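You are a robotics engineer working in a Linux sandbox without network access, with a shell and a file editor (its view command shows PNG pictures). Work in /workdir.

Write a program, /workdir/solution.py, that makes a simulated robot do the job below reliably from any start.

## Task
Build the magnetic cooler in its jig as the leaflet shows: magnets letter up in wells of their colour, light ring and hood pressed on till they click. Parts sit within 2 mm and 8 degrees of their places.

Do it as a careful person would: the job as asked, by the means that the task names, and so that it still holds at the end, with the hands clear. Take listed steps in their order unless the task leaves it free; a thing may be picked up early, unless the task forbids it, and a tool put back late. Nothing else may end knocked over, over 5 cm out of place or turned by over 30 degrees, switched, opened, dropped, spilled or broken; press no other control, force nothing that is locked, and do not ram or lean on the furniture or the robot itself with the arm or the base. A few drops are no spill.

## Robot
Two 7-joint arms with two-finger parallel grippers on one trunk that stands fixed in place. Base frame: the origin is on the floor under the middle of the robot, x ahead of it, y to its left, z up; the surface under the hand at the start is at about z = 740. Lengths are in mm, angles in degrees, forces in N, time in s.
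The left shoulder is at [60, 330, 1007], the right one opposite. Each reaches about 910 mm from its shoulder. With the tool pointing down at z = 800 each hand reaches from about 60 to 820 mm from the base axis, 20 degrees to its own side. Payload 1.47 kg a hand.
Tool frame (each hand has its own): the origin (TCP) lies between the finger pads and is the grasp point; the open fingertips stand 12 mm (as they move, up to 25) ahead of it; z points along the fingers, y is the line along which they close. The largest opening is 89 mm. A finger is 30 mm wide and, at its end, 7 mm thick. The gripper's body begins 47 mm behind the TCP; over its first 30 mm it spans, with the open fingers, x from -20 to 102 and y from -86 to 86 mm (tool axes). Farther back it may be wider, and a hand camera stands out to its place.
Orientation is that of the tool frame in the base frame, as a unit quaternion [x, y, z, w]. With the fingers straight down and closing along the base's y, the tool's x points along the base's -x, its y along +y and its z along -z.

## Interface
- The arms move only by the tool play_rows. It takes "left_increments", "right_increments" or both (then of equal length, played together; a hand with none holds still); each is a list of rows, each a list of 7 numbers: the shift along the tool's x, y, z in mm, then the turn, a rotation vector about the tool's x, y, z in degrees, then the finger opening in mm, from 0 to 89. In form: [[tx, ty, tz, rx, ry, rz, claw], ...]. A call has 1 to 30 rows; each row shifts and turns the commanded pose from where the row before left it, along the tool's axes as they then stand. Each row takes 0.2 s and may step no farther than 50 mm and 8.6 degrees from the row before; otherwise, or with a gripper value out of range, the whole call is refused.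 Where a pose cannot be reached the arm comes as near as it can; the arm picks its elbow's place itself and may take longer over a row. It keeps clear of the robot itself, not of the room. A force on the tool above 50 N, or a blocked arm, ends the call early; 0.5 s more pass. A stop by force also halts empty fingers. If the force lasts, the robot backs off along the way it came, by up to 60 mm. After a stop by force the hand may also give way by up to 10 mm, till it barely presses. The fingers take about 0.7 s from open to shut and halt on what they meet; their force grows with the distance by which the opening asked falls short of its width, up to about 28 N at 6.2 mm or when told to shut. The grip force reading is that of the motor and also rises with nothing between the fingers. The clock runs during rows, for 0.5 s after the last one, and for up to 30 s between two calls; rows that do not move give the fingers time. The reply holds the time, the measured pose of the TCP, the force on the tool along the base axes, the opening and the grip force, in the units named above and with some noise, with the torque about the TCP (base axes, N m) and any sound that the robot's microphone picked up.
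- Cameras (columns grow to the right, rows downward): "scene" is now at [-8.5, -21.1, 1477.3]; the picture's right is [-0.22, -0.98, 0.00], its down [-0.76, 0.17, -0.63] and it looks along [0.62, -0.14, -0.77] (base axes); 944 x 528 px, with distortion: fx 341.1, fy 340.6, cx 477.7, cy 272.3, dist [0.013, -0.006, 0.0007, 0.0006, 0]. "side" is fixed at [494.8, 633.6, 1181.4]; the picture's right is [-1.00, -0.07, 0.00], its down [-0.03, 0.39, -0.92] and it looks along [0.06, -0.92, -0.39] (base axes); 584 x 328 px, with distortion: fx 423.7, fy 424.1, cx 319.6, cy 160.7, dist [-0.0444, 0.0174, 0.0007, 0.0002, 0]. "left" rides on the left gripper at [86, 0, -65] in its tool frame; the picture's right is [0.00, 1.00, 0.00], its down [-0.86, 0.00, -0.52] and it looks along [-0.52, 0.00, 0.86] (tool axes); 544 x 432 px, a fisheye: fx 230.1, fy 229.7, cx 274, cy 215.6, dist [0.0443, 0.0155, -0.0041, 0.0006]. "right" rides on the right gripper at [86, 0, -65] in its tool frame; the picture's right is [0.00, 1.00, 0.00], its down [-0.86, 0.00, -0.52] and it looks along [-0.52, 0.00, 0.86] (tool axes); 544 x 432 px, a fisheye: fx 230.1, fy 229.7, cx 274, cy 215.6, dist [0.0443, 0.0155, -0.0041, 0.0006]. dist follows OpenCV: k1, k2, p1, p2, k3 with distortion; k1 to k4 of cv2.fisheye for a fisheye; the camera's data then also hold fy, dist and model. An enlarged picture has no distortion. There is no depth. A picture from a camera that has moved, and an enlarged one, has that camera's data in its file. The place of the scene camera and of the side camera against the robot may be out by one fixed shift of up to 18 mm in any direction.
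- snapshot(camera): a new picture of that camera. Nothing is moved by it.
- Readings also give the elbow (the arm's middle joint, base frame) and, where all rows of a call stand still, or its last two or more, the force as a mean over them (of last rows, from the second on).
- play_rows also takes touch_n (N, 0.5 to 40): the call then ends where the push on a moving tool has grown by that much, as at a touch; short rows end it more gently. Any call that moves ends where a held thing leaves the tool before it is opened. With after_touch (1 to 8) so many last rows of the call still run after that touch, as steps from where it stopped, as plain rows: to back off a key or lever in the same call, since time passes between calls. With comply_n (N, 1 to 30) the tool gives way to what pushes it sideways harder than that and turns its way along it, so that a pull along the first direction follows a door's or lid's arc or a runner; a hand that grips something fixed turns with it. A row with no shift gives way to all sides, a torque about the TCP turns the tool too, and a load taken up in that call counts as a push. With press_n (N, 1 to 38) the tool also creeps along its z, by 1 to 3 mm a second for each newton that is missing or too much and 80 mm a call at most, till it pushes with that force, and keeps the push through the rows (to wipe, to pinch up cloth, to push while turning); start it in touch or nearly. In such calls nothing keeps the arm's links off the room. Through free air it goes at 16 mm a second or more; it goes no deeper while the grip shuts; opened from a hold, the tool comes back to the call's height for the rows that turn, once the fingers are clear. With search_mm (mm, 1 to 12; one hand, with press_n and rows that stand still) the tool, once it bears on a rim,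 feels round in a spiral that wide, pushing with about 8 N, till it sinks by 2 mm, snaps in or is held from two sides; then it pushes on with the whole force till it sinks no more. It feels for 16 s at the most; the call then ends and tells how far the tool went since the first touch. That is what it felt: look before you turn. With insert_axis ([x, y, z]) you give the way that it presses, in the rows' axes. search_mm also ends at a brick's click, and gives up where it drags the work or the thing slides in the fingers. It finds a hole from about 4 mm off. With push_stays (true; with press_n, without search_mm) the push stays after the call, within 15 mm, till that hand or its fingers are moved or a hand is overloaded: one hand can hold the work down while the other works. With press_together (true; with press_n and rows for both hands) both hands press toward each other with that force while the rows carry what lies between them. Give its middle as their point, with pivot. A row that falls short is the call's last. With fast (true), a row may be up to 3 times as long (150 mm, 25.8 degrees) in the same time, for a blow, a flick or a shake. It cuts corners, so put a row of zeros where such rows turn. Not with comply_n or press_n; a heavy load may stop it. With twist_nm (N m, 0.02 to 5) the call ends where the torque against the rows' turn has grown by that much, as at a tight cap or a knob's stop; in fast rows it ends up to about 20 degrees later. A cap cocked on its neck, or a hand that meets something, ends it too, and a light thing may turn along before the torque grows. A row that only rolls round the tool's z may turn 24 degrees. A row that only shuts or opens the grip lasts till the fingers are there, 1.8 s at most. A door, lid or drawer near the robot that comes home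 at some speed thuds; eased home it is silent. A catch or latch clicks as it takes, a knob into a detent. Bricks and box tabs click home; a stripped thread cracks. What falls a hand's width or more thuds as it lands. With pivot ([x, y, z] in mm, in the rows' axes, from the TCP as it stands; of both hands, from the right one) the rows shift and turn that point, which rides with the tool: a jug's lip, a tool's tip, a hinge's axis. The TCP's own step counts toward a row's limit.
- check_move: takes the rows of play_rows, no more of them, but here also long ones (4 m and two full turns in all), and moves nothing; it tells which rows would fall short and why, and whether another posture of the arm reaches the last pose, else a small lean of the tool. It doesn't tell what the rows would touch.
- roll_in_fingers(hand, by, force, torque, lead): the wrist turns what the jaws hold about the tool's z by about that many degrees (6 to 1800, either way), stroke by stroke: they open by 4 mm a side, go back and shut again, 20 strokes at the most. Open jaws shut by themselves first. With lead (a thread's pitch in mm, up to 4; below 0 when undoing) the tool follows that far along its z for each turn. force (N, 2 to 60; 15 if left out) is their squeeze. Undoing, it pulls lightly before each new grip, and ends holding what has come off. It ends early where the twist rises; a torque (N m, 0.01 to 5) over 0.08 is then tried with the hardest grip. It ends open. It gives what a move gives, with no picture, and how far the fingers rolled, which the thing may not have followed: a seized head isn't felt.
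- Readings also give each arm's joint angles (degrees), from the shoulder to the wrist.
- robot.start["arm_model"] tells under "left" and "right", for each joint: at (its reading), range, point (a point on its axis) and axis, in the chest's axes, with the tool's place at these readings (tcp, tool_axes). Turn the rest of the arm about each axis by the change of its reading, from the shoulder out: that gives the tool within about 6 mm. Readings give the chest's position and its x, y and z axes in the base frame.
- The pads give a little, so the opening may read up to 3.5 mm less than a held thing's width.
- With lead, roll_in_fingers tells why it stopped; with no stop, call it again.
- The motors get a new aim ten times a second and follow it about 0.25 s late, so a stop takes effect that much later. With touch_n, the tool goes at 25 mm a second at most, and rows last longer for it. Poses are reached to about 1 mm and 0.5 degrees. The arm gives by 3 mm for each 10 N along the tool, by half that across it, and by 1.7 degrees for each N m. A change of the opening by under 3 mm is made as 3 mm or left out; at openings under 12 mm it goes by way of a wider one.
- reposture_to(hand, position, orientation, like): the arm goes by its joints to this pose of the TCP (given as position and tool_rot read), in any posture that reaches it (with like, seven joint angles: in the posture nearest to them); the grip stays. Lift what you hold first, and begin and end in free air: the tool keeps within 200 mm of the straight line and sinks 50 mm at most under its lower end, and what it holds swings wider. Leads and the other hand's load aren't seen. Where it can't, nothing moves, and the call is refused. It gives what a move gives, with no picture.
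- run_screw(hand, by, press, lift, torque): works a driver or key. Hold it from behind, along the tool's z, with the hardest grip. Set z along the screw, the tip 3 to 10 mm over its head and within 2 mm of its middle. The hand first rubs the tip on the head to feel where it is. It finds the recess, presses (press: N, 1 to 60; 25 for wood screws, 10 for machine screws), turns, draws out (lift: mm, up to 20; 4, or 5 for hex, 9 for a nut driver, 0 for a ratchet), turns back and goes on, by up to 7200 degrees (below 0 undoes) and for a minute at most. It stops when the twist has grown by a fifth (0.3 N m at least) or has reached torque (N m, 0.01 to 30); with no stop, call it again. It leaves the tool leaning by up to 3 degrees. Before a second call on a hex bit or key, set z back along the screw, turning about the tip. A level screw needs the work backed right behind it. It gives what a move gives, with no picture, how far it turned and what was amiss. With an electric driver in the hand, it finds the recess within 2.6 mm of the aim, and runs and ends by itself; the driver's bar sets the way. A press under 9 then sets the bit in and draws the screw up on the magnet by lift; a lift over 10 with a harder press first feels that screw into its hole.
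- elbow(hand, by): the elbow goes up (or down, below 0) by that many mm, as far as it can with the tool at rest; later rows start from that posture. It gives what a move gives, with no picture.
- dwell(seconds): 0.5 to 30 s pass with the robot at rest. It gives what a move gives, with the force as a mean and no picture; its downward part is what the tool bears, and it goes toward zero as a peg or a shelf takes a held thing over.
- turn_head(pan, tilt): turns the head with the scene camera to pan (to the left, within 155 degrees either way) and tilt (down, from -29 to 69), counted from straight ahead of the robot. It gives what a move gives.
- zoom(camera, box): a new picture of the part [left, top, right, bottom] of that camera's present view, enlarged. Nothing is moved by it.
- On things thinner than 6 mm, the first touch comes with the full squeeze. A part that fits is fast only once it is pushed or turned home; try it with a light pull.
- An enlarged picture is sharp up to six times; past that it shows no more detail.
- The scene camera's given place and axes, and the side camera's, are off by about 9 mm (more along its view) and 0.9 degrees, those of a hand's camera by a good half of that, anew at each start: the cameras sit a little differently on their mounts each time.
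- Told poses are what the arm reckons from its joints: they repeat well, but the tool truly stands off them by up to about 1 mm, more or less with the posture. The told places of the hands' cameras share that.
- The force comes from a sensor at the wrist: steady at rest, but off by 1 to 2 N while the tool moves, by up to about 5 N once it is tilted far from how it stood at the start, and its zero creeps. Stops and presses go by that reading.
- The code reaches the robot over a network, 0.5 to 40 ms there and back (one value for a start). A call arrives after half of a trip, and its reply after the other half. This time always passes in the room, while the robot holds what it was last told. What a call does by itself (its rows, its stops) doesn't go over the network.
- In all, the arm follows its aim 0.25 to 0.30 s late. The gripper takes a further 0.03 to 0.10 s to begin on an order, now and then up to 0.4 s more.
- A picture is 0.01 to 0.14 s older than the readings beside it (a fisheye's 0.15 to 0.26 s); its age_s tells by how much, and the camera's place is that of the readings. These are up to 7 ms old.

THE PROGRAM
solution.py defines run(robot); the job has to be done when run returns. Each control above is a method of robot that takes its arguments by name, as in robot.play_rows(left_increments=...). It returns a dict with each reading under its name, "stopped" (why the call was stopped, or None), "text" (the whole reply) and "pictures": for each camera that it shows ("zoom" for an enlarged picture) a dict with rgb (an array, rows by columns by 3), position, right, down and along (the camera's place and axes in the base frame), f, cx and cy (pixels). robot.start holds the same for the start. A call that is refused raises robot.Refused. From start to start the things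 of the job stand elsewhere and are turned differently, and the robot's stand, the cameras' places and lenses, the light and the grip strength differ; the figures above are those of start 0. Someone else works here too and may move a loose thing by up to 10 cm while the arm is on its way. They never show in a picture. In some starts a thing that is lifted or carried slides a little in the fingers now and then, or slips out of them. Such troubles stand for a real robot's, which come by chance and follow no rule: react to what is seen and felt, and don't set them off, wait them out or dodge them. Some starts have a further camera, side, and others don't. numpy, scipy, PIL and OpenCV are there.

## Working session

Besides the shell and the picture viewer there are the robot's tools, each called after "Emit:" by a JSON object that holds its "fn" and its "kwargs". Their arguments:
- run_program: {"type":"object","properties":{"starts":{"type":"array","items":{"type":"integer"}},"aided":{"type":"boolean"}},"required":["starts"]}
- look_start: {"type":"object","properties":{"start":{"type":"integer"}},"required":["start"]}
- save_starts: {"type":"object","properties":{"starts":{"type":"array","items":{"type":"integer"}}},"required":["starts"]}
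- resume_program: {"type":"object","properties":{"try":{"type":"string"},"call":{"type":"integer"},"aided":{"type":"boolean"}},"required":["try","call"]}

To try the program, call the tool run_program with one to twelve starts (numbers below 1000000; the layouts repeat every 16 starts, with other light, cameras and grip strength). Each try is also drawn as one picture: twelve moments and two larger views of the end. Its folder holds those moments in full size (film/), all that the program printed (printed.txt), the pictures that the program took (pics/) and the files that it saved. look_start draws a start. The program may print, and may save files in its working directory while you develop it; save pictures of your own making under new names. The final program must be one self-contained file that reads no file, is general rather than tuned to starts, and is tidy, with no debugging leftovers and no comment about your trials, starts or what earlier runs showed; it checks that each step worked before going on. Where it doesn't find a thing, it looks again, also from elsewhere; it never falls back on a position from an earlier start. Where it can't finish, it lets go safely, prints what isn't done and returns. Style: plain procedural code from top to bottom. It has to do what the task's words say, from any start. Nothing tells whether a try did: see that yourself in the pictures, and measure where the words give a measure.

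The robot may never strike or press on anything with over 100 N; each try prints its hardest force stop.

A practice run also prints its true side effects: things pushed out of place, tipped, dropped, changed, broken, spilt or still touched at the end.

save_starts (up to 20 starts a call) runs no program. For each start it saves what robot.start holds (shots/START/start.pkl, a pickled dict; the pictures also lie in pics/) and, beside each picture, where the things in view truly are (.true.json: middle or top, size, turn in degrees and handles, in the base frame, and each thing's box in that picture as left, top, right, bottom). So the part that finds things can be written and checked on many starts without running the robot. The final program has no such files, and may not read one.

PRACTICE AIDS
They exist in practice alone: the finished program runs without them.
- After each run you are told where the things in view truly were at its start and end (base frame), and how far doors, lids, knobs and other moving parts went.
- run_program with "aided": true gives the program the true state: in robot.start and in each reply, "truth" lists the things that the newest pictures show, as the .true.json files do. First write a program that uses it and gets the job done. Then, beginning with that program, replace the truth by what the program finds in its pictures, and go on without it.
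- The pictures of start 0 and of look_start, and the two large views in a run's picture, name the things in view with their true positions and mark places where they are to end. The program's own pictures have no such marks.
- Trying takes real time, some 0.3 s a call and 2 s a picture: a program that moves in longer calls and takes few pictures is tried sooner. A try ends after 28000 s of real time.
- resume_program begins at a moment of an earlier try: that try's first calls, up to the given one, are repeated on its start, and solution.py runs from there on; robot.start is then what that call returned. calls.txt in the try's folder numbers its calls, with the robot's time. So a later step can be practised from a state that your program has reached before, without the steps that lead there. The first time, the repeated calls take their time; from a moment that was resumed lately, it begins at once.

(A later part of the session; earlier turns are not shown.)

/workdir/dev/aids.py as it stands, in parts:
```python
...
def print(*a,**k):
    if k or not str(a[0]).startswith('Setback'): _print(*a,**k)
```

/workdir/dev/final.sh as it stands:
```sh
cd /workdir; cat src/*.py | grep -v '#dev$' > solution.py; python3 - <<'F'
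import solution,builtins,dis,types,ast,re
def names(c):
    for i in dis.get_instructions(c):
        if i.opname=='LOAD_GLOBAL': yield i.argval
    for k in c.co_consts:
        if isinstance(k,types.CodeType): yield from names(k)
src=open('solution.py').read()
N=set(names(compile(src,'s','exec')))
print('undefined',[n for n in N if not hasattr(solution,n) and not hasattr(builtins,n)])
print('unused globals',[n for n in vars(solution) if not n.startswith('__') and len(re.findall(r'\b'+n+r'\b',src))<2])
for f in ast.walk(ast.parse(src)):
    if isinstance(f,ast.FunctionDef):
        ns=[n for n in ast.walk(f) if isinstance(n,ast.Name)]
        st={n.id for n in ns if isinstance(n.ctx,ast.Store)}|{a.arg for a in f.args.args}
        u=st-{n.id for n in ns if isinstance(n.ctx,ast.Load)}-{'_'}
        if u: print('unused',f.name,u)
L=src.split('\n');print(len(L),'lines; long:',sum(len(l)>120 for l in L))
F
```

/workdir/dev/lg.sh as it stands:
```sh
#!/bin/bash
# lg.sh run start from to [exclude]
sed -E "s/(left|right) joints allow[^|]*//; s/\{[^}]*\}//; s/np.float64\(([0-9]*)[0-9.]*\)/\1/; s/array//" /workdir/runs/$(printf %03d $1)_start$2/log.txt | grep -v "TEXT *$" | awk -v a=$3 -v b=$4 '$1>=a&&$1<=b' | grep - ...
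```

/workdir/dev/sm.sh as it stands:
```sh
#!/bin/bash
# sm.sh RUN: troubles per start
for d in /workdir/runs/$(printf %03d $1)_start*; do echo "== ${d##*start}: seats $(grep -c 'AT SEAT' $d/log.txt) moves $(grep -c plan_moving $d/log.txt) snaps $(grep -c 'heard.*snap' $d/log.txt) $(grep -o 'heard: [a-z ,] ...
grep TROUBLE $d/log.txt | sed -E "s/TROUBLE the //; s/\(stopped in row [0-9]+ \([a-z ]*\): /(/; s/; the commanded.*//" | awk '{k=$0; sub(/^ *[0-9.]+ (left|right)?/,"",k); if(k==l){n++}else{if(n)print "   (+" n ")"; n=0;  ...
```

```bash
cd /workdir/dev && bash sm.sh 46; python3 - <<'E'
import glob,re,numpy as np
np.set_printoptions(precision=2,suppress=True,linewidth=200)
for d in sorted(glob.glob('/workdir/runs/046*')):
    L=open(d+'/log.txt').read().split('\n');o=[]
    for h in('left','right'):
        A=np.array([l.split()[4:7] for l in L if 'free tcp '+h in l],float);o+=[A.mean(0),A.std(0)]
    print(d[-4:],*o,[l for l in L if 'free tcp' in l][0][-5:])
for run in('041','044','046'):
    R={'left':[],'right':[]};N=[]
    for d in sorted(glob.glob(f'/workdir/runs/{run}*')):
        first=False
        for l in open(d+'/log.txt'):
            if ' pick ' in l: h=l.split()[2];first=True;name=l.split()[4];f2=True
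            m=re.search(r'  held ([\d.]+) \[(.*?)\]',l)
            if m and first: R[h].append(np.array(m[2].split(),float));first=False
            m=re.search(r'feel_in \[(.*?)\] (\w+)',l)
            if m and f2 and name!='sink': N.append((len(m[1].split())==2,m[2]=='True'));f2=False
    print(run,*[(np.median(v,0)[:3],np.percentile(np.abs(v),80,0)[:3]) for v in R.values()],np.mean(N,0))
E
bash lg.sh 46 3111 0 2000 | grep 'AT SEAT.*magnet'
```

```text
== 1123: seats 14 moves 0 snaps 2 
== 2001: seats 16 moves 0 snaps 2 
 583.4 right arm didn't get to its goal (the held thing left the tool
 632.5 copper block wasn't where it was last seen
 872.9 heat sink has slid in the fingers
== 3106: seats 15 moves 0 snaps 2 
== 3108: seats 15 moves 0 snaps 2 
 131.1 red magnet wasn't where it was last seen
== 3110: seats 14 moves 0 snaps 2 
== 3111: seats 17 moves 0 snaps 2 
== 3112: seats 14 moves 0 snaps 2 
== 3113: seats 14 moves 2 snaps 2 
 494.6 blue magnet wasn't where it was last seen
== 3116: seats 14 moves 1 snaps 2 
== 3119: seats 17 moves 3 snaps 2 
 554.0 right arm didn't get to its goal (the held thing left the tool
   (+1)
== 3124: seats 14 moves 0 snaps 2 
 132.3 red magnet wasn't where it was last seen
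== 3131: seats 14 moves 1 snaps 2 
 229.1 red magnet is no longer there
 255.1 red magnet wasn't where it was last seen
 663.1 cooling tile isn't in the fingers
1123 [ 0.16 -0.13  0.28] [0.14 0.28 0.17] [ 0.1   0.07 -0.08] [0.27 0.39 0.3 ] False
2001 [ 0.   -0.15  0.15] [0.18 0.23 0.19] [-0.09  0.12 -0.07] [0.24 0.29 0.17] False
3106 [ 0.2  -0.32  0.25] [0.24 0.28 0.26] [ 0.06 -0.34 -0.29] [0.21 0.27 0.23] False
3108 [ 0.16 -0.04 -0.24] [0.22 0.26 0.35] [-0.06  0.1  -0.03] [0.21 0.26 0.33] False
3110 [ 0.28  0.   -0.07] [0.25 0.3  0.22] [-0.09 -0.35 -0.33] [0.2  0.2  0.19] False
3111 [-0.1  -0.02 -0.1 ] [0.2  0.25 0.26] [-0.16  0.02 -0.02] [0.25 0.22 0.21] False
3112 [-0.11 -0.89  0.3 ] [0.25 0.58 0.21] [ 0.19 -0.22  0.09] [0.22 0.28 0.25] False
3113 [ 0.19  0.05 -0.21] [0.28 0.27 0.25] [-0.06  0.04  0.1 ] [0.14 0.3  0.25] False
3116 [-0.12  0.1  -0.24] [0.2  0.16 0.13] [0.06 0.07 0.  ] [0.22 0.3  0.24] False
3119 [ 0.11 -0.23  0.03] [0.22 0.39 0.21] [ 0.36  0.04 -0.21] [0.22 0.24 0.23] False
3124 [-0.09 -0.21  0.02] [0.23 0.31 0.35] [-0.19 -0.19  0.18] [0.2  0.32 0.26] False
3131 [-0.01  0.22 -0.32] [0.21 0.29 0.27] [ 0.07 -0.15 -0.17] [0.22 0.28 0.25] False
041 (array([-0.56,  0.02, -0.04]), array([0.86, 0.14, 0.18])) (array([ 0.22, -0.61, -0.02]), array([1.08, 0.79, 0.22])) [0.79 0.95]
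044 (array([-0.68, -0.14, -0.03]), array([0.93, 0.28, 0.12])) (array([ 0.14, -0.66, -0.03]), array([0.62, 0.75, 0.2 ])) [0.71 0.94]
046 (array([-0.04,  0.17,  0.05]), array([0.69, 0.34, 0.18])) (array([ 0.01, -0.04,  0.05]), array([0.59, 0.3 , 0.2 ])) [0.9  0.96]
 145.6 AT SEAT red magnet [-0.23 -0.43 0.76 -0.77 0.24 -4.5 ] 0
 206.8 AT SEAT red magnet [0.23 0.29 0.15 0.05 0.02 0.56] 0
 270.6 AT SEAT red magnet [-0.15 0.37 0.67 0.05 0.02 0.02] 0
 336.6 AT SEAT blue magnet [0.14 0.01 0.03 -0.39 0.45 0.69] 0
 400.9 AT SEAT blue magnet [0.39 0.2 0.66 0.05 0.02 -0.42] 0
 468.5 AT SEAT blue magnet [0.26 0.2 0.51 0.05 0.02 0.87] 0
```

Emit:
{"fn": "run_program", "kwargs": {"starts": [4000,4001,4003,4005,4007,4008,4009,4010,4011,4013,4014,4015]}}

```text
start 4000: the program ran to its end; ended at 1379 s after 803 calls; force stops 0; side effects: none; picture: runs/047_start4000/film.png
truly, at the start (base frame, mm): disc magnet middle [718.0, 15.0, 757.0], turned 57.0 degrees; disc magnet middle [571.0, -189.0, 757.0], turned -19.0 degrees; disc magnet middle [663.0, -263.0, 757.0], turned -176.0 degrees; disc magnet middle [568.0, 135.0, 746.0], turned 0.0 degrees; disc magnet middle [682.0, 45.0, 757.0], turned 138.0 degrees; disc magnet middle [526.0, -149.0, 757.0], turned -109.0 degrees; copper block middle [647.0, 138.0, 752.0], turned 143.0 degrees; cooling tile middle [655.0, -50.0, 762.0], turned -90.0 degrees; heat sink middle [680.0, -476.0, 762.0], turned -9.0 degrees; ring fan middle [722.0, -168.0, 756.0], turned 161.0 degrees; light ring middle [466.0, -120.0, 758.0], turned -14.0 degrees; grille hood middle [412.0, -288.0, 763.0], turned 150.0 degrees; cooler pallet middle [585.0, -180.0, 752.0], turned -90.0 degrees; cooler shell middle [625.0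, -180.0, 764.0], turned -90.0 degrees; green-sealed box middle [698.0, 285.0, 807.0], turned -90.0 degrees; red-sealed box middle [756.0, 283.0, 807.0], turned -90.0 degrees
truly, at the end (base frame, mm): disc magnet middle [609.0, -171.0, 769.0], turned 12.0 degrees; disc magnet middle [610.0, -190.0, 769.0], turned -4.0 degrees; disc magnet middle [626.0, -199.0, 769.0], turned -174.0 degrees; disc magnet middle [643.0, -190.0, 769.0], turned 66.0 degrees; disc magnet middle [642.0, -170.0, 769.0], turned 136.0 degrees; disc magnet middle [626.0, -161.0, 769.0], turned 118.0 degrees; copper block middle [626.0, -180.0, 770.0], turned 91.0 degrees; cooling tile middle [626.0, -180.0, 776.0], turned -179.0 degrees; heat sink middle [626.0, -180.0, 786.0], turned 0.0 degrees; ring fan middle [626.0, -180.0, 793.0], turned 132.0 degrees; light ring middle [626.0, -180.0, 770.0], turned -28.0 degrees; grille hood middle [626.0, -180.0, 786.0], turned 91.0 degrees; green-sealed box middle [698.0, 285.0, 807.0], turned -90.0 degrees; export carton back bottom flap middle [696.0, 535.0, 751.0], turned to 0.0 degrees (shut 90.0, open 0.0); export carton right bottom flap middle [700.0, 505.0, 744.0], turned to -0.0 degrees (shut 90.0, open 0.0); red-sealed box middle [756.0, 283.0, 807.0], turned -90.0 degrees
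truly, parts that move: export carton back bottom flap turns from 90 (shut) to 0 (open) degrees: 0 at the start, 0 to 0 on the way, 0 at the end; export carton right bottom flap turns from 90 (shut) to 0 (open) degrees: -0 at the start, -0 to -0 on the way, -0 at the end
The cooler is built.

start 4001: the program ran to its end; ended at 1201 s after 760 calls; force stops 0; side effects: none; picture: runs/047_start4001/film.png
truly, at the start (base frame, mm): disc magnet middle [522.0, -202.0, 757.0], turned -94.0 degrees; disc magnet middle [547.0, -65.0, 757.0], turned 125.0 degrees; disc magnet middle [636.0, -177.0, 757.0], turned 68.0 degrees; disc magnet middle [470.0, -100.0, 757.0], turned -57.0 degrees; disc magnet middle [426.0, 29.0, 757.0], turned -80.0 degrees; disc magnet middle [616.0, 56.0, 757.0], turned -129.0 degrees; copper block middle [381.0, 121.0, 759.0], turned 132.0 degrees; cooling tile middle [555.0, 0.0, 762.0], turned -90.0 degrees; heat sink middle [448.0, -292.0, 762.0], turned -35.0 degrees; ring fan middle [404.0, -371.0, 756.0], turned -126.0 degrees; light ring middle [365.0, -222.0, 758.0], turned -103.0 degrees; grille hood middle [606.0, -363.0, 766.0], turned -102.0 degrees; cooler shell middle [525.0, -130.0, 764.0], turned -90.0 degrees; cooler pallet middle [485.0, -130.0, 752.0], turned -90.0 degrees; green-sealed box middle [598.0, 335.0, 807.0], turned -90.0 degrees; red-sealed box middle [656.0, 333.0, 807.0], turned -90.0 degrees
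truly, at the end (base frame, mm): disc magnet middle [509.0, -120.0, 769.0], turned 64.0 degrees; disc magnet middle [526.0, -111.0, 769.0], turned 96.0 degrees; disc magnet middle [526.0, -149.0, 769.0], turned 69.0 degrees; disc magnet middle [509.0, -139.0, 769.0], turned -27.0 degrees; disc magnet middle [542.0, -120.0, 769.0], turned -95.0 degrees; disc magnet middle [543.0, -139.0, 769.0], turned 97.0 degrees; copper block middle [526.0, -130.0, 770.0], turned 91.0 degrees; cooling tile middle [526.0, -130.0, 776.0], turned -89.0 degrees; heat sink middle [526.0, -130.0, 786.0], turned -89.0 degrees; ring fan middle [526.0, -130.0, 793.0], turned -96.0 degrees; light ring middle [526.0, -130.0, 770.0], turned -102.0 degrees; grille hood middle [526.0, -130.0, 786.0], turned -89.0 degrees; green-sealed box middle [598.0, 335.0, 807.0], turned -90.0 degrees; red-sealed box middle [656.0, 333.0, 807.0], turned -90.0 degrees; export carton right bottom flap middle [600.0, 555.0, 744.0], turned to -0.0 degrees (shut 90.0, open 0.0); export carton back bottom flap middle [596.0, 585.0, 751.0], turned to 0.0 degrees (shut 90.0, open 0.0)
truly, parts that move: export carton right bottom flap turns from 90 (shut) to 0 (open) degrees: -0 at the start, -0 to -0 on the way, -0 at the end; export carton back bottom flap turns from 90 (shut) to 0 (open) degrees: 0 at the start, 0 to 0 on the way, 0 at the end
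The cooler is built.

start 4003: the program ran to its end; ended at 989 s after 658 calls; force stops 0; side effects: none; picture: runs/047_start4003/film.png
truly, at the start (base frame, mm): disc magnet middle [488.0, -145.0, 757.0], turned 117.0 degrees; disc magnet middle [584.0, 136.0, 757.0], turned 36.0 degrees; disc magnet middle [702.0, 15.0, 745.0], turned -67.0 degrees; disc magnet middle [541.0, -186.0, 757.0], turned 133.0 degrees; disc magnet middle [592.0, -60.0, 757.0], turned 49.0 degrees; disc magnet middle [639.0, 104.0, 757.0], turned 50.0 degrees; copper block middle [526.0, 23.0, 759.0], turned 84.0 degrees; cooling tile middle [605.0, 0.0, 762.0], turned -90.0 degrees; heat sink middle [665.0, -159.0, 762.0], turned 13.0 degrees; ring fan middle [663.0, -61.0, 756.0], turned -23.0 degrees; light ring middle [472.0, -214.0, 758.0], turned -5.0 degrees; grille hood middle [367.0, -258.0, 764.0], turned 75.0 degrees; cooler shell middle [575.0, -130.0, 764.0], turned -90.0 degrees; cooler pallet middle [535.0, -130.0, 752.0], turned -90.0 degrees; green-sealed box middle [648.0, 335.0, 807.0], turned -90.0 degrees; red-sealed box middle [706.0, 333.0, 807.0], turned -90.0 degrees
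truly, at the end (base frame, mm): disc magnet middle [559.0, -121.0, 769.0], turned 115.0 degrees; disc magnet middle [593.0, -139.0, 769.0], turned 68.0 degrees; disc magnet middle [576.0, -149.0, 769.0], turned -7.0 degrees; disc magnet middle [560.0, -140.0, 769.0], turned 78.0 degrees; disc magnet middle [592.0, -120.0, 769.0], turned 104.0 degrees; disc magnet middle [576.0, -111.0, 769.0], turned 61.0 degrees; copper block middle [576.0, -130.0, 770.0], turned 1.0 degrees; cooling tile middle [576.0, -129.0, 776.0], turned -89.0 degrees; heat sink middle [576.0, -130.0, 786.0], turned 1.0 degrees; ring fan middle [576.0, -130.0, 793.0], turned -23.0 degrees; light ring middle [576.0, -130.0, 770.0], turned -4.0 degrees; grille hood middle [576.0, -130.0, 786.0], turned 31.0 degrees; green-sealed box middle [648.0, 335.0, 807.0], turned -90.0 degrees; export carton right bottom flap middle [650.0, 555.0, 744.0], turned to -0.0 degrees (shut 90.0, open 0.0); red-sealed box middle [706.0, 333.0, 807.0], turned -90.0 degrees; export carton back bottom flap middle [646.0, 585.0, 751.0], turned to 0.0 degrees (shut 90.0, open 0.0)
truly, parts that move: export carton right bottom flap turns from 90 (shut) to 0 (open) degrees: -0 at the start, -0 to -0 on the way, -0 at the end; export carton back bottom flap turns from 90 (shut) to 0 (open) degrees: 0 at the start, 0 to 0 on the way, 0 at the end
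The cooler is built.

start 4005: the program ran to its end; ended at 1158 s after 755 calls; force stops 0; side effects: none; picture: runs/047_start4005/film.png
truly, at the start (base frame, mm): disc magnet middle [468.0, 223.0, 745.0], turned -74.0 degrees; disc magnet middle [480.0, 190.0, 757.0], turned 45.0 degrees; disc magnet middle [532.0, -81.0, 757.0], turned -18.0 degrees; disc magnet middle [662.0, 256.0, 757.0], turned -172.0 degrees; disc magnet middle [563.0, -32.0, 757.0], turned 84.0 degrees; disc magnet middle [662.0, 308.0, 757.0], turned -139.0 degrees; copper block middle [514.0, 93.0, 758.0], turned -75.0 degrees; cooling tile middle [705.0, 150.0, 762.0], turned -90.0 degrees; heat sink middle [739.0, -233.0, 762.0], turned 115.0 degrees; ring fan middle [726.0, -149.0, 756.0], turned -132.0 degrees; light ring middle [614.0, -288.0, 758.0], turned -127.0 degrees; grille hood middle [780.0, 79.0, 766.0], turned -102.0 degrees; cooler pallet middle [635.0, 20.0, 752.0], turned -90.0 degrees; cooler shell middle [675.0, 20.0, 764.0], turned -90.0 degrees
truly, at the end (base frame, mm): disc magnet middle [676.0, 1.0, 769.0], turned -90.0 degrees; disc magnet middle [676.0, 39.0, 769.0], turned -104.0 degrees; disc magnet middle [660.0, 29.0, 769.0], turned 11.0 degrees; disc magnet middle [660.0, 11.0, 769.0], turned -158.0 degrees; disc magnet middle [692.0, 29.0, 769.0], turned 99.0 degrees; disc magnet middle [693.0, 10.0, 769.0], turned 161.0 degrees; copper block middle [676.0, 20.0, 770.0], turned 0.0 degrees; cooling tile middle [676.0, 20.0, 776.0], turned -90.0 degrees; heat sink middle [676.0, 20.0, 786.0], turned 90.0 degrees; ring fan middle [676.0, 20.0, 793.0], turned -117.0 degrees; light ring middle [676.0, 20.0, 770.0],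 turned -112.0 degrees; grille hood middle [676.0, 20.0, 786.0], turned -150.0 degrees; green-sealed box middle [748.0, 485.0, 807.0], turned -90.0 degrees; red-sealed box middle [806.0, 483.0, 807.0], turned -90.0 degrees
The cooler is built.

start 4007: the program ran to its end; ended at 1082 s after 742 calls; force stops 0; side effects: none; picture: runs/047_start4007/film.png
truly, at the start (base frame, mm): disc magnet middle [544.0, 236.0, 757.0], turned 37.0 degrees; disc magnet middle [342.0, 217.0, 757.0], turned 18.0 degrees; disc magnet middle [527.0, 122.0, 757.0], turned 81.0 degrees; disc magnet middle [652.0, 208.0, 745.0], turned -144.0 degrees; disc magnet middle [638.0, -140.0, 757.0], turned -84.0 degrees; disc magnet middle [483.0, -117.0, 757.0], turned 6.0 degrees; copper block middle [425.0, 203.0, 758.0], turned -13.0 degrees; cooling tile middle [555.0, 150.0, 762.0], turned -90.0 degrees; heat sink middle [472.0, -187.0, 762.0], turned -133.0 degrees; ring fan middle [415.0, 44.0, 756.0], turned 1.0 degrees; light ring middle [371.0, -142.0, 758.0], turned 124.0 degrees; grille hood middle [389.0, -263.0, 766.0], turned 103.0 degrees; cooler shell middle [525.0, 20.0, 764.0], turned -90.0 degrees; cooler pallet middle [485.0, 20.0, 752.0], turned -90.0 degrees; green-sealed box middle [598.0, 485.0, 807.0], turned -90.0 degrees; red-sealed box middle [656.0, 483.0, 807.0], turned -90.0 degrees
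truly, at the end (base frame, mm): disc magnet middle [509.0, 29.0, 769.0], turned 23.0 degrees; disc magnet middle [510.0, 11.0, 769.0], turned 64.0 degrees; disc magnet middle [526.0, 1.0, 769.0], turned 66.0 degrees; disc magnet middle [543.0, 11.0, 769.0], turned -174.0 degrees; disc magnet middle [543.0, 29.0, 769.0], turned -71.0 degrees; disc magnet middle [526.0, 39.0, 769.0], turned 65.0 degrees; copper block middle [526.0, 20.0, 770.0], turned -89.0 degrees; cooling tile middle [526.0, 20.0, 776.0], turned -89.0 degrees; heat sink middle [526.0, 20.0, 786.0], turned 180.0 degrees; ring fan middle [526.0, 20.0, 793.0], turned -14.0 degrees; light ring middle [526.0, 20.0, 770.0], turned 154.0 degrees; grille hood middle [526.0, 20.0, 786.0], turned 151.0 degrees; green-sealed box middle [598.0, 485.0, 807.0], turned -90.0 degrees; red-sealed box middle [656.0, 483.0, 807.0], turned -90.0 degrees; blue-sealed box middle [714.0, 485.0, 807.0], turned -90.0 degrees; ribbed foam stand middle [685.0, 485.0, 757.0], turned -90.0 degrees
The cooler is built.

start 4008: the program ran to its end; ended at 1182 s after 731 calls; force stops 0; side effects: none; picture: runs/047_start4008/film.png
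truly, at the start (base frame, mm): disc magnet middle [403.0, 74.0, 757.0], turned -79.0 degrees; disc magnet middle [588.0, 85.0, 757.0], turned -147.0 degrees; disc magnet middle [649.0, -96.0, 757.0], turned -54.0 degrees; disc magnet middle [663.0, 24.0, 757.0], turned 128.0 degrees; disc magnet middle [652.0, -259.0, 757.0], turned -130.0 degrees; disc magnet middle [587.0, -187.0, 757.0], turned -51.0 degrees; copper block middle [486.0, -174.0, 758.0], turned -45.0 degrees; cooling tile middle [605.0, 0.0, 762.0], turned -90.0 degrees; heat sink middle [364.0, -119.0, 758.0], turned 18.0 degrees; ring fan middle [676.0, -417.0, 756.0], turned -44.0 degrees; light ring middle [470.0, 61.0, 759.0], turned 93.0 degrees; grille hood middle [566.0, -354.0, 766.0], turned -29.0 degrees; cooler shell middle [575.0, -130.0, 764.0], turned -90.0 degrees; cooler pallet middle [535.0, -130.0, 752.0], turned -90.0 degrees; green-sealed box middle [648.0, 335.0, 807.0], turned -90.0 degrees
truly, at the end (base frame, mm): disc magnet middle [559.0, -120.0, 769.0], turned -123.0 degrees; disc magnet middle [592.0, -139.0, 769.0], turned 78.0 degrees; disc magnet middle [592.0, -120.0, 769.0], turned -54.0 degrees; disc magnet middle [576.0, -111.0, 769.0], turned -7.0 degrees; disc magnet middle [575.0, -148.0, 769.0], turned -130.0 degrees; copper block middle [576.0, -130.0, 770.0], turned -90.0 degrees; cooling tile middle [576.0, -129.0, 776.0], turned 180.0 degrees; heat sink middle [576.0, -129.0, 786.0], turned -90.0 degrees; ring fan middle [576.0, -129.0, 793.0], turned -14.0 degrees; light ring middle [576.0, -130.0, 770.0], turned 82.0 degrees; grille hood middle [576.0, -130.0, 786.0], turned -30.0 degrees; green-sealed box middle [648.0, 335.0, 807.0], turned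 -90.0 degrees; export carton right bottom flap middle [650.0, 555.0, 744.0], turned to -0.0 degrees (shut 90.0, open 0.0); red-sealed box middle [706.0, 333.0, 807.0], turned -90.0 degrees; export carton back bottom flap middle [646.0, 585.0, 751.0], turned to 0.0 degrees (shut 90.0, open 0.0); blue-sealed box middle [764.0, 335.0, 807.0], turned -90.0 degrees
truly, parts that move: export carton right bottom flap turns from 90 (shut) to 0 (open) degrees: -0 at the start, -0 to -0 on the way, -0 at the end; export carton back bottom flap turns from 90 (shut) to 0 (open) degrees: 0 at the start, 0 to 0 on the way, 0 at the end
The cooler is built.

start 4009: the program ran to its end; ended at 1162 s after 771 calls; force stops 0; side effects: none; picture: runs/047_start4009/film.png
truly, at the start (base frame, mm): disc magnet middle [568.0, 317.0, 757.0], turned 142.0 degrees; disc magnet middle [467.0, 7.0, 745.0], turned 10.0 degrees; disc magnet middle [682.0, 301.0, 757.0], turned -16.0 degrees; disc magnet middle [467.0, 143.0, 746.0], turned -90.0 degrees; disc magnet middle [777.0, 44.0, 757.0], turned 111.0 degrees; disc magnet middle [536.0, -145.0, 757.0], turned -27.0 degrees; copper block middle [603.0, 158.0, 759.0], turned 128.0 degrees; cooling tile middle [705.0, 150.0, 762.0], turned -90.0 degrees; heat sink middle [537.0, -303.0, 757.0], turned 37.0 degrees; ring fan middle [586.0, -23.0, 756.0], turned 119.0 degrees; light ring middle [558.0, 93.0, 758.0], turned -99.0 degrees; grille hood middle [710.0, -169.0, 766.0], turned 66.0 degrees
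truly, at the end (base frame, mm): disc magnet middle [659.0, 29.0, 769.0], turned 113.0 degrees; disc magnet middle [660.0, 10.0, 769.0], turned 41.0 degrees; disc magnet middle [676.0, 1.0, 769.0], turned -47.0 degrees; disc magnet middle [692.0, 10.0, 769.0], turned 144.0 degrees; disc magnet middle [692.0, 29.0, 769.0], turned 41.0 degrees; disc magnet middle [676.0, 39.0, 769.0], turned -146.0 degrees; copper block middle [676.0, 20.0, 770.0], turned 91.0 degrees; cooling tile middle [676.0, 19.0, 776.0], turned -90.0 degrees; heat sink middle [676.0, 19.0, 786.0], turned 0.0 degrees; ring fan middle [677.0, 19.0, 793.0], turned 117.0 degrees; light ring middle [676.0, 19.0, 770.0], turned -98.0 degrees; grille hood middle [676.0, 19.0, 786.0], turned 91.0 degrees; green-sealed box middle [748.0, 485.0, 807.0], turned -90.0 degrees; red-sealed box middle [806.0, 483.0, 807.0], turned -90.0 degrees
The cooler is built.

start 4010: the program ran to its end; ended at 1167 s after 749 calls; force stops 0; side effects: none; picture: runs/047_start4010/film.png
truly, at the start (base frame, mm): disc magnet middle [361.0, 90.0, 757.0], turned 27.0 degrees; disc magnet middle [356.0, -26.0, 757.0], turned -59.0 degrees; disc magnet middle [490.0, 74.0, 757.0], turned -147.0 degrees; disc magnet middle [376.0, 43.0, 757.0], turned 47.0 degrees; disc magnet middle [641.0, -43.0, 757.0], turned -81.0 degrees; disc magnet middle [317.0, -124.0, 746.0], turned -90.0 degrees; copper block middle [565.0, -242.0, 758.0], turned -167.0 degrees; cooling tile middle [555.0, -50.0, 762.0], turned -90.0 degrees; heat sink middle [469.0, -358.0, 762.0], turned 76.0 degrees; ring fan middle [586.0, -366.0, 756.0], turned -168.0 degrees; light ring middle [407.0, -108.0, 758.0],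 turned -174.0 degrees; grille hood middle [342.0, -205.0, 766.0], turned -102.0 degrees; cooler shell middle [525.0, -180.0, 764.0], turned -90.0 degrees; cooler pallet middle [485.0, -180.0, 752.0], turned -90.0 degrees; green-sealed box middle [598.0, 285.0, 807.0], turned -90.0 degrees; red-sealed box middle [656.0, 283.0, 807.0], turned -90.0 degrees
truly, at the end (base frame, mm): disc magnet middle [526.0, -199.0, 769.0], turned -32.0 degrees; disc magnet middle [526.0, -161.0, 769.0], turned 151.0 degrees; disc magnet middle [543.0, -170.0, 769.0], turned -175.0 degrees; disc magnet middle [542.0, -189.0, 769.0], turned -87.0 degrees; disc magnet middle [510.0, -170.0, 769.0], turned -95.0 degrees; disc magnet middle [509.0, -189.0, 769.0], turned 74.0 degrees; copper block middle [526.0, -180.0, 770.0], turned -179.0 degrees; cooling tile middle [526.0, -180.0, 776.0], turned -90.0 degrees; heat sink middle [526.0, -180.0, 786.0], turned 0.0 degrees; ring fan middle [526.0, -181.0, 793.0], turned -152.0 degrees; light ring middle [526.0, -180.0, 770.0], turned 172.0 degrees; grille hood middle [526.0, -180.0, 786.0], turned -90.0 degrees; green-sealed box middle [598.0, 285.0, 807.0], turned -90.0 degrees; export carton back bottom flap middle [596.0, 535.0, 751.0], turned to 0.0 degrees (shut 90.0, open 0.0); export carton right bottom flap middle [600.0, 505.0, 744.0], turned to -0.0 degrees (shut 90.0, open 0.0); red-sealed box middle [656.0, 283.0, 807.0], turned -90.0 degrees
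truly, parts that move: export carton back bottom flap turns from 90 (shut) to 0 (open) degrees: 0 at the start, 0 to 0 on the way, 0 at the end; export carton right bottom flap turns from 90 (shut) to 0 (open) degrees: -0 at the start, -0 to -0 on the way, -0 at the end
The cooler is built.

start 4011: the program ran to its end; ended at 1118 s after 695 calls; force stops 0; side effects: none; picture: runs/047_start4011/film.png
truly, at the start (base frame, mm): disc magnet middle [522.0, 210.0, 757.0], turned -104.0 degrees; disc magnet middle [710.0, 175.0, 757.0], turned 159.0 degrees; disc magnet middle [561.0, 251.0, 757.0], turned -105.0 degrees; disc magnet middle [567.0, -91.0, 757.0], turned -7.0 degrees; disc magnet middle [604.0, -78.0, 757.0], turned 2.0 degrees; disc magnet middle [462.0, 276.0, 757.0], turned -36.0 degrees; copper block middle [419.0, 123.0, 749.0], turned 90.0 degrees; cooling tile middle [655.0, 150.0, 762.0], turned -90.0 degrees; heat sink middle [726.0, -90.0, 762.0], turned 134.0 degrees; ring fan middle [441.0, 54.0, 756.0], turned 24.0 degrees; light ring middle [731.0, -177.0, 758.0], turned -4.0 degrees; grille hood middle [589.0, -173.0, 766.0], turned 38.0 degrees; cooler pallet middle [585.0, 20.0, 752.0], turned -90.0 degrees; cooler shell middle [625.0, 20.0, 764.0], turned -90.0 degrees
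truly, at the end (base frame, mm): disc magnet middle [642.0, 30.0, 769.0], turned -103.0 degrees; disc magnet middle [609.0, 11.0, 769.0], turned -70.0 degrees; disc magnet middle [626.0, 1.0, 769.0], turned -120.0 degrees; disc magnet middle [626.0, 39.0, 769.0], turned 56.0 degrees; disc magnet middle [609.0, 30.0, 769.0], turned 32.0 degrees; disc magnet middle [642.0, 11.0, 769.0], turned -125.0 degrees; copper block middle [626.0, 20.0, 770.0], turned -180.0 degrees; cooling tile middle [626.0, 21.0, 776.0], turned -90.0 degrees; heat sink middle [626.0, 21.0, 786.0], turned 90.0 degrees; ring fan middle [626.0, 21.0, 793.0], turned 8.0 degrees; light ring middle [626.0, 20.0, 770.0], turned 4.0 degrees; grille hood middle [626.0, 20.0, 786.0], turned 30.0 degrees; green-sealed box middle [698.0, 485.0, 807.0], turned -90.0 degrees; red-sealed box middle [756.0, 483.0, 807.0], turned -90.0 degrees; blue-sealed box middle [814.0, 485.0, 807.0], turned -90.0 degrees; ribbed foam stand middle [785.0, 485.0, 757.0], turned -90.0 degrees
The cooler is built.

start 4013: the program ran to its end; ended at 990 s after 624 calls; force stops 0; side effects: none; picture: runs/047_start4013/film.png
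truly, at the start (base frame, mm): disc magnet middle [624.0, -209.0, 757.0], turned 62.0 degrees; disc magnet middle [614.0, 60.0, 757.0], turned 36.0 degrees; disc magnet middle [480.0, -158.0, 757.0], turned 174.0 degrees; disc magnet middle [582.0, 153.0, 757.0], turned 133.0 degrees; disc magnet middle [540.0, 169.0, 757.0], turned 41.0 degrees; disc magnet middle [720.0, -67.0, 757.0], turned 170.0 degrees; copper block middle [699.0, -108.0, 758.0], turned -9.0 degrees; cooling tile middle [655.0, 0.0, 762.0], turned -90.0 degrees; heat sink middle [412.0, -278.0, 757.0], turned -118.0 degrees; ring fan middle [717.0, -263.0, 756.0], turned -19.0 degrees; light ring middle [626.0, -301.0, 758.0], turned -106.0 degrees; grille hood middle [478.0, -376.0, 766.0], turned -63.0 degrees; cooler pallet middle [585.0, -130.0, 752.0], turned -90.0 degrees; cooler shell middle [625.0, -130.0, 764.0], turned -90.0 degrees
truly, at the end (base frame, mm): disc magnet middle [626.0, -149.0, 769.0], turned 61.0 degrees; disc magnet middle [626.0, -111.0, 769.0], turned -100.0 degrees; disc magnet middle [642.0, -121.0, 769.0], turned 156.0 degrees; disc magnet middle [642.0, -140.0, 769.0], turned 92.0 degrees; disc magnet middle [610.0, -120.0, 769.0], turned 11.0 degrees; disc magnet middle [609.0, -139.0, 769.0], turned 94.0 degrees; copper block middle [626.0, -130.0, 770.0], turned -91.0 degrees; cooling tile middle [626.0, -130.0, 776.0], turned -91.0 degrees; heat sink middle [625.0, -130.0, 786.0], turned -91.0 degrees; ring fan middle [625.0, -130.0, 793.0], turned -5.0 degrees; light ring middle [626.0, -130.0, 770.0], turned -92.0 degrees; grille hood middle [626.0, -130.0, 786.0], turned -30.0 degrees; green-sealed box middle [698.0, 335.0, 807.0], turned -90.0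 degrees; export carton right bottom flap middle [700.0, 555.0, 744.0], turned to -0.0 degrees (shut 90.0, open 0.0); export carton back bottom flap middle [696.0, 585.0, 751.0], turned to 0.0 degrees (shut 90.0, open 0.0); red-sealed box middle [756.0, 333.0, 807.0], turned -90.0 degrees
truly, parts that move: export carton right bottom flap turns from 90 (shut) to 0 (open) degrees: -0 at the start, -0 to -0 on the way, -0 at the end; export carton back bottom flap turns from 90 (shut) to 0 (open) degrees: 0 at the start, 0 to 0 on the way, 0 at the end
The cooler is built.

start 4014: the program ran to its end; ended at 1146 s after 750 calls; force stops 0; side effects: none; picture: runs/047_start4014/film.png
truly, at the start (base frame, mm): disc magnet middle [298.0, 78.0, 745.0], turned -127.0 degrees; disc magnet middle [613.0, 130.0, 757.0], turned -79.0 degrees; disc magnet middle [340.0, 155.0, 757.0], turned 62.0 degrees; disc magnet middle [382.0, -156.0, 757.0], turned 144.0 degrees; disc magnet middle [359.0, 32.0, 757.0], turned -61.0 degrees; disc magnet middle [370.0, 223.0, 757.0], turned 62.0 degrees; copper block middle [438.0, -60.0, 758.0], turned 164.0 degrees; cooling tile middle [555.0, 50.0, 762.0], turned -90.0 degrees; heat sink middle [599.0, -325.0, 762.0], turned -145.0 degrees; ring fan middle [328.0, -268.0, 756.0], turned -32.0 degrees; light ring middle [501.0, -388.0, 758.0], turned 54.0 degrees; grille hood middle [591.0, -170.0, 766.0], turned -127.0 degrees; cooler shell middle [525.0, -80.0, 764.0], turned -90.0 degrees; cooler pallet middle [485.0, -80.0, 752.0], turned -90.0 degrees; green-sealed box middle [598.0, 385.0, 807.0], turned -90.0 degrees; red-sealed box middle [656.0, 383.0, 807.0], turned -90.0 degrees
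truly, at the end (base frame, mm): disc magnet middle [510.0, -70.0, 769.0], turned -163.0 degrees; disc magnet middle [526.0, -61.0, 769.0], turned -49.0 degrees; disc magnet middle [543.0, -70.0, 769.0], turned 32.0 degrees; disc magnet middle [510.0, -89.0, 769.0], turned 114.0 degrees; disc magnet middle [526.0, -99.0, 769.0], turned -93.0 degrees; disc magnet middle [543.0, -89.0, 769.0], turned 47.0 degrees; copper block middle [526.0, -80.0, 770.0], turned 90.0 degrees; cooling tile middle [526.0, -80.0, 776.0], turned -90.0 degrees; heat sink middle [526.0, -80.0, 786.0], turned 180.0 degrees; ring fan middle [526.0, -80.0, 793.0], turned -19.0 degrees; light ring middle [526.0, -80.0, 770.0], turned 83.0 degrees; grille hood middle [526.0, -80.0, 786.0], turned -151.0 degrees; green-sealed box middle [598.0, 385.0, 807.0], turned -90.0 degrees; red-sealed box middle [656.0, 383.0, 807.0], turned -90.0 degrees; blue-sealed box middle [714.0, 385.0, 807.0], turned -90.0 degrees; export carton right bottom flap middle [600.0, 605.0, 744.0], turned to -0.0 degrees (shut 90.0, open 0.0)
truly, parts that move: export carton right bottom flap turns from 90 (shut) to 0 (open) degrees: -0 at the start, -0 to -0 on the way, -0 at the end
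The cooler is built.

start 4015: the program ran to its end; ended at 1209 s after 748 calls; force stops 0; side effects: none; picture: runs/047_start4015/film.png
truly, at the start (base frame, mm): disc magnet middle [409.0, -156.0, 757.0], turned -10.0 degrees; disc magnet middle [640.0, 105.0, 757.0], turned -60.0 degrees; disc magnet middle [589.0, 162.0, 757.0], turned 158.0 degrees; disc magnet middle [601.0, 108.0, 757.0], turned -177.0 degrees; disc magnet middle [430.0, -305.0, 757.0], turned -128.0 degrees; disc magnet middle [598.0, -46.0, 757.0], turned 0.0 degrees; copper block middle [706.0, -133.0, 750.0], turned 27.0 degrees; cooling tile middle [605.0, 0.0, 762.0], turned -90.0 degrees; heat sink middle [368.0, -221.0, 760.0], turned 16.0 degrees; ring fan middle [537.0, 15.0, 757.0], turned -170.0 degrees; light ring middle [431.0, -68.0, 758.0], turned 120.0 degrees; grille hood middle [465.0, -231.0, 766.0], turned 76.0 degrees; green-sealed box middle [648.0, 335.0, 807.0], turned -90.0 degrees; cooler pallet middle [535.0, -130.0, 752.0], turned -90.0 degrees; cooler shell middle [575.0, -130.0, 764.0], turned -90.0 degrees; red-sealed box middle [706.0, 333.0, 807.0], turned -90.0 degrees
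truly, at the end (base frame, mm): disc magnet middle [576.0, -148.0, 769.0], turned -26.0 degrees; disc magnet middle [592.0, -139.0, 769.0], turned 14.0 degrees; disc magnet middle [559.0, -120.0, 769.0], turned 128.0 degrees; disc magnet middle [576.0, -111.0, 769.0], turned 48.0 degrees; disc magnet middle [592.0, -120.0, 769.0], turned -128.0 degrees; disc magnet middle [560.0, -139.0, 769.0], turned -103.0 degrees; copper block middle [576.0, -129.0, 770.0], turned 90.0 degrees; cooling tile middle [576.0, -129.0, 776.0], turned -90.0 degrees; heat sink middle [576.0, -129.0, 786.0], turned -90.0 degrees; ring fan middle [576.0, -129.0, 793.0], turned 175.0 degrees; light ring middle [576.0, -129.0, 770.0], turned 103.0 degrees; grille hood middle [576.0, -129.0, 786.0], turned 90.0 degrees; green-sealed box middle [648.0, 335.0, 807.0], turned -90.0 degrees; export carton right bottom flap middle [650.0, 555.0, 744.0], turned to -0.0 degrees (shut 90.0, open 0.0); red-sealed box middle [706.0, 333.0, 807.0], turned -90.0 degrees; export carton back bottom flap middle [646.0, 585.0, 751.0], turned to 0.0 degrees (shut 90.0, open 0.0)
truly, parts that move: export carton right bottom flap turns from 90 (shut) to 0 (open) degrees: -0 at the start, -0 to -0 on the way, -0 at the end; export carton back bottom flap turns from 90 (shut) to 0 (open) degrees: 0 at the start, 0 to 0 on the way, 0 at the end
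The cooler is built.
```

```bash
cd /workdir/dev && bash sm.sh 47
```

```text
== 4000: seats 14 moves 4 snaps 2 
 825.2 right arm didn't get to its goal (the held thing left the tool
 833.0 copper block wasn't where it was last seen
   (+1)
== 4001: seats 15 moves 2 snaps 2 
 133.6 right arm didn't get to its goal (the held thing left the tool
 321.8 red magnet wasn't where it was last seen
== 4003: seats 14 moves 0 snaps 2 
 129.9 right arm didn't get to its goal (the held thing left the tool
 157.2 red magnet wasn't where it was last seen
== 4005: seats 14 moves 1 snaps 2 
 463.4 blue magnet wasn't where it was last seen
   (+3)
 910.6 right arm didn't get to its goal (the held thing left the tool
== 4007: seats 14 moves 0 snaps 2 
 962.7 grille hood wasn't where it was last seen
== 4008: seats 14 moves 0 snaps 2 
 589.2 copper block wasn't where it was last seen
1008.4 right arm didn't get to its goal (the held thing left the tool
1056.5 grille hood wasn't where it was last seen
== 4009: seats 14 moves 2 snaps 2 
 979.1 ring fan wasn't where it was last seen
== 4010: seats 15 moves 1 snaps 2 
== 4011: seats 15 moves 1 snaps 2 
 130.7 red magnet wasn't where it was last seen
 809.9 fingers slid off the light ring
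== 4013: seats 14 moves 1 snaps 2 
== 4014: seats 14 moves 2 snaps 2 
 204.0 red magnet wasn't where it was last seen
== 4015: seats 15 moves 1 snaps 2 
```

```bash
cd /workdir && bash dev/final.sh; wc solution.py; grep -n '#dev' solution.py | head; bash dev/lg.sh 47 4008 0 2000 | grep 'AT SEAT.*magnet' | cut -c1-200
```

```text
undefined []
unused globals []
1711 lines; long: 0
 1710 10629 83787 solution.py
 162.4 AT SEAT red magnet [-0.16 0.56 0.57 0.02 0.05 -0.07] 0
 224.2 AT SEAT red magnet [-0.17 0.37 0.17 0.02 0.05 0.22] 0
 294.3 AT SEAT red magnet [-0.13 0.47 0.51 0.02 0.05 0.37] 0
 363.2 AT SEAT blue magnet [-0.14 -0.4 0.32 0.02 0.05 0.38] 0
 439.3 AT SEAT blue magnet [0.02 -0.62 0.43 0.02 0.05 0.77] 0
 522.1 AT SEAT blue magnet [-0.01 -0.3 0.7 0.02 0.05 0.75] 0
```

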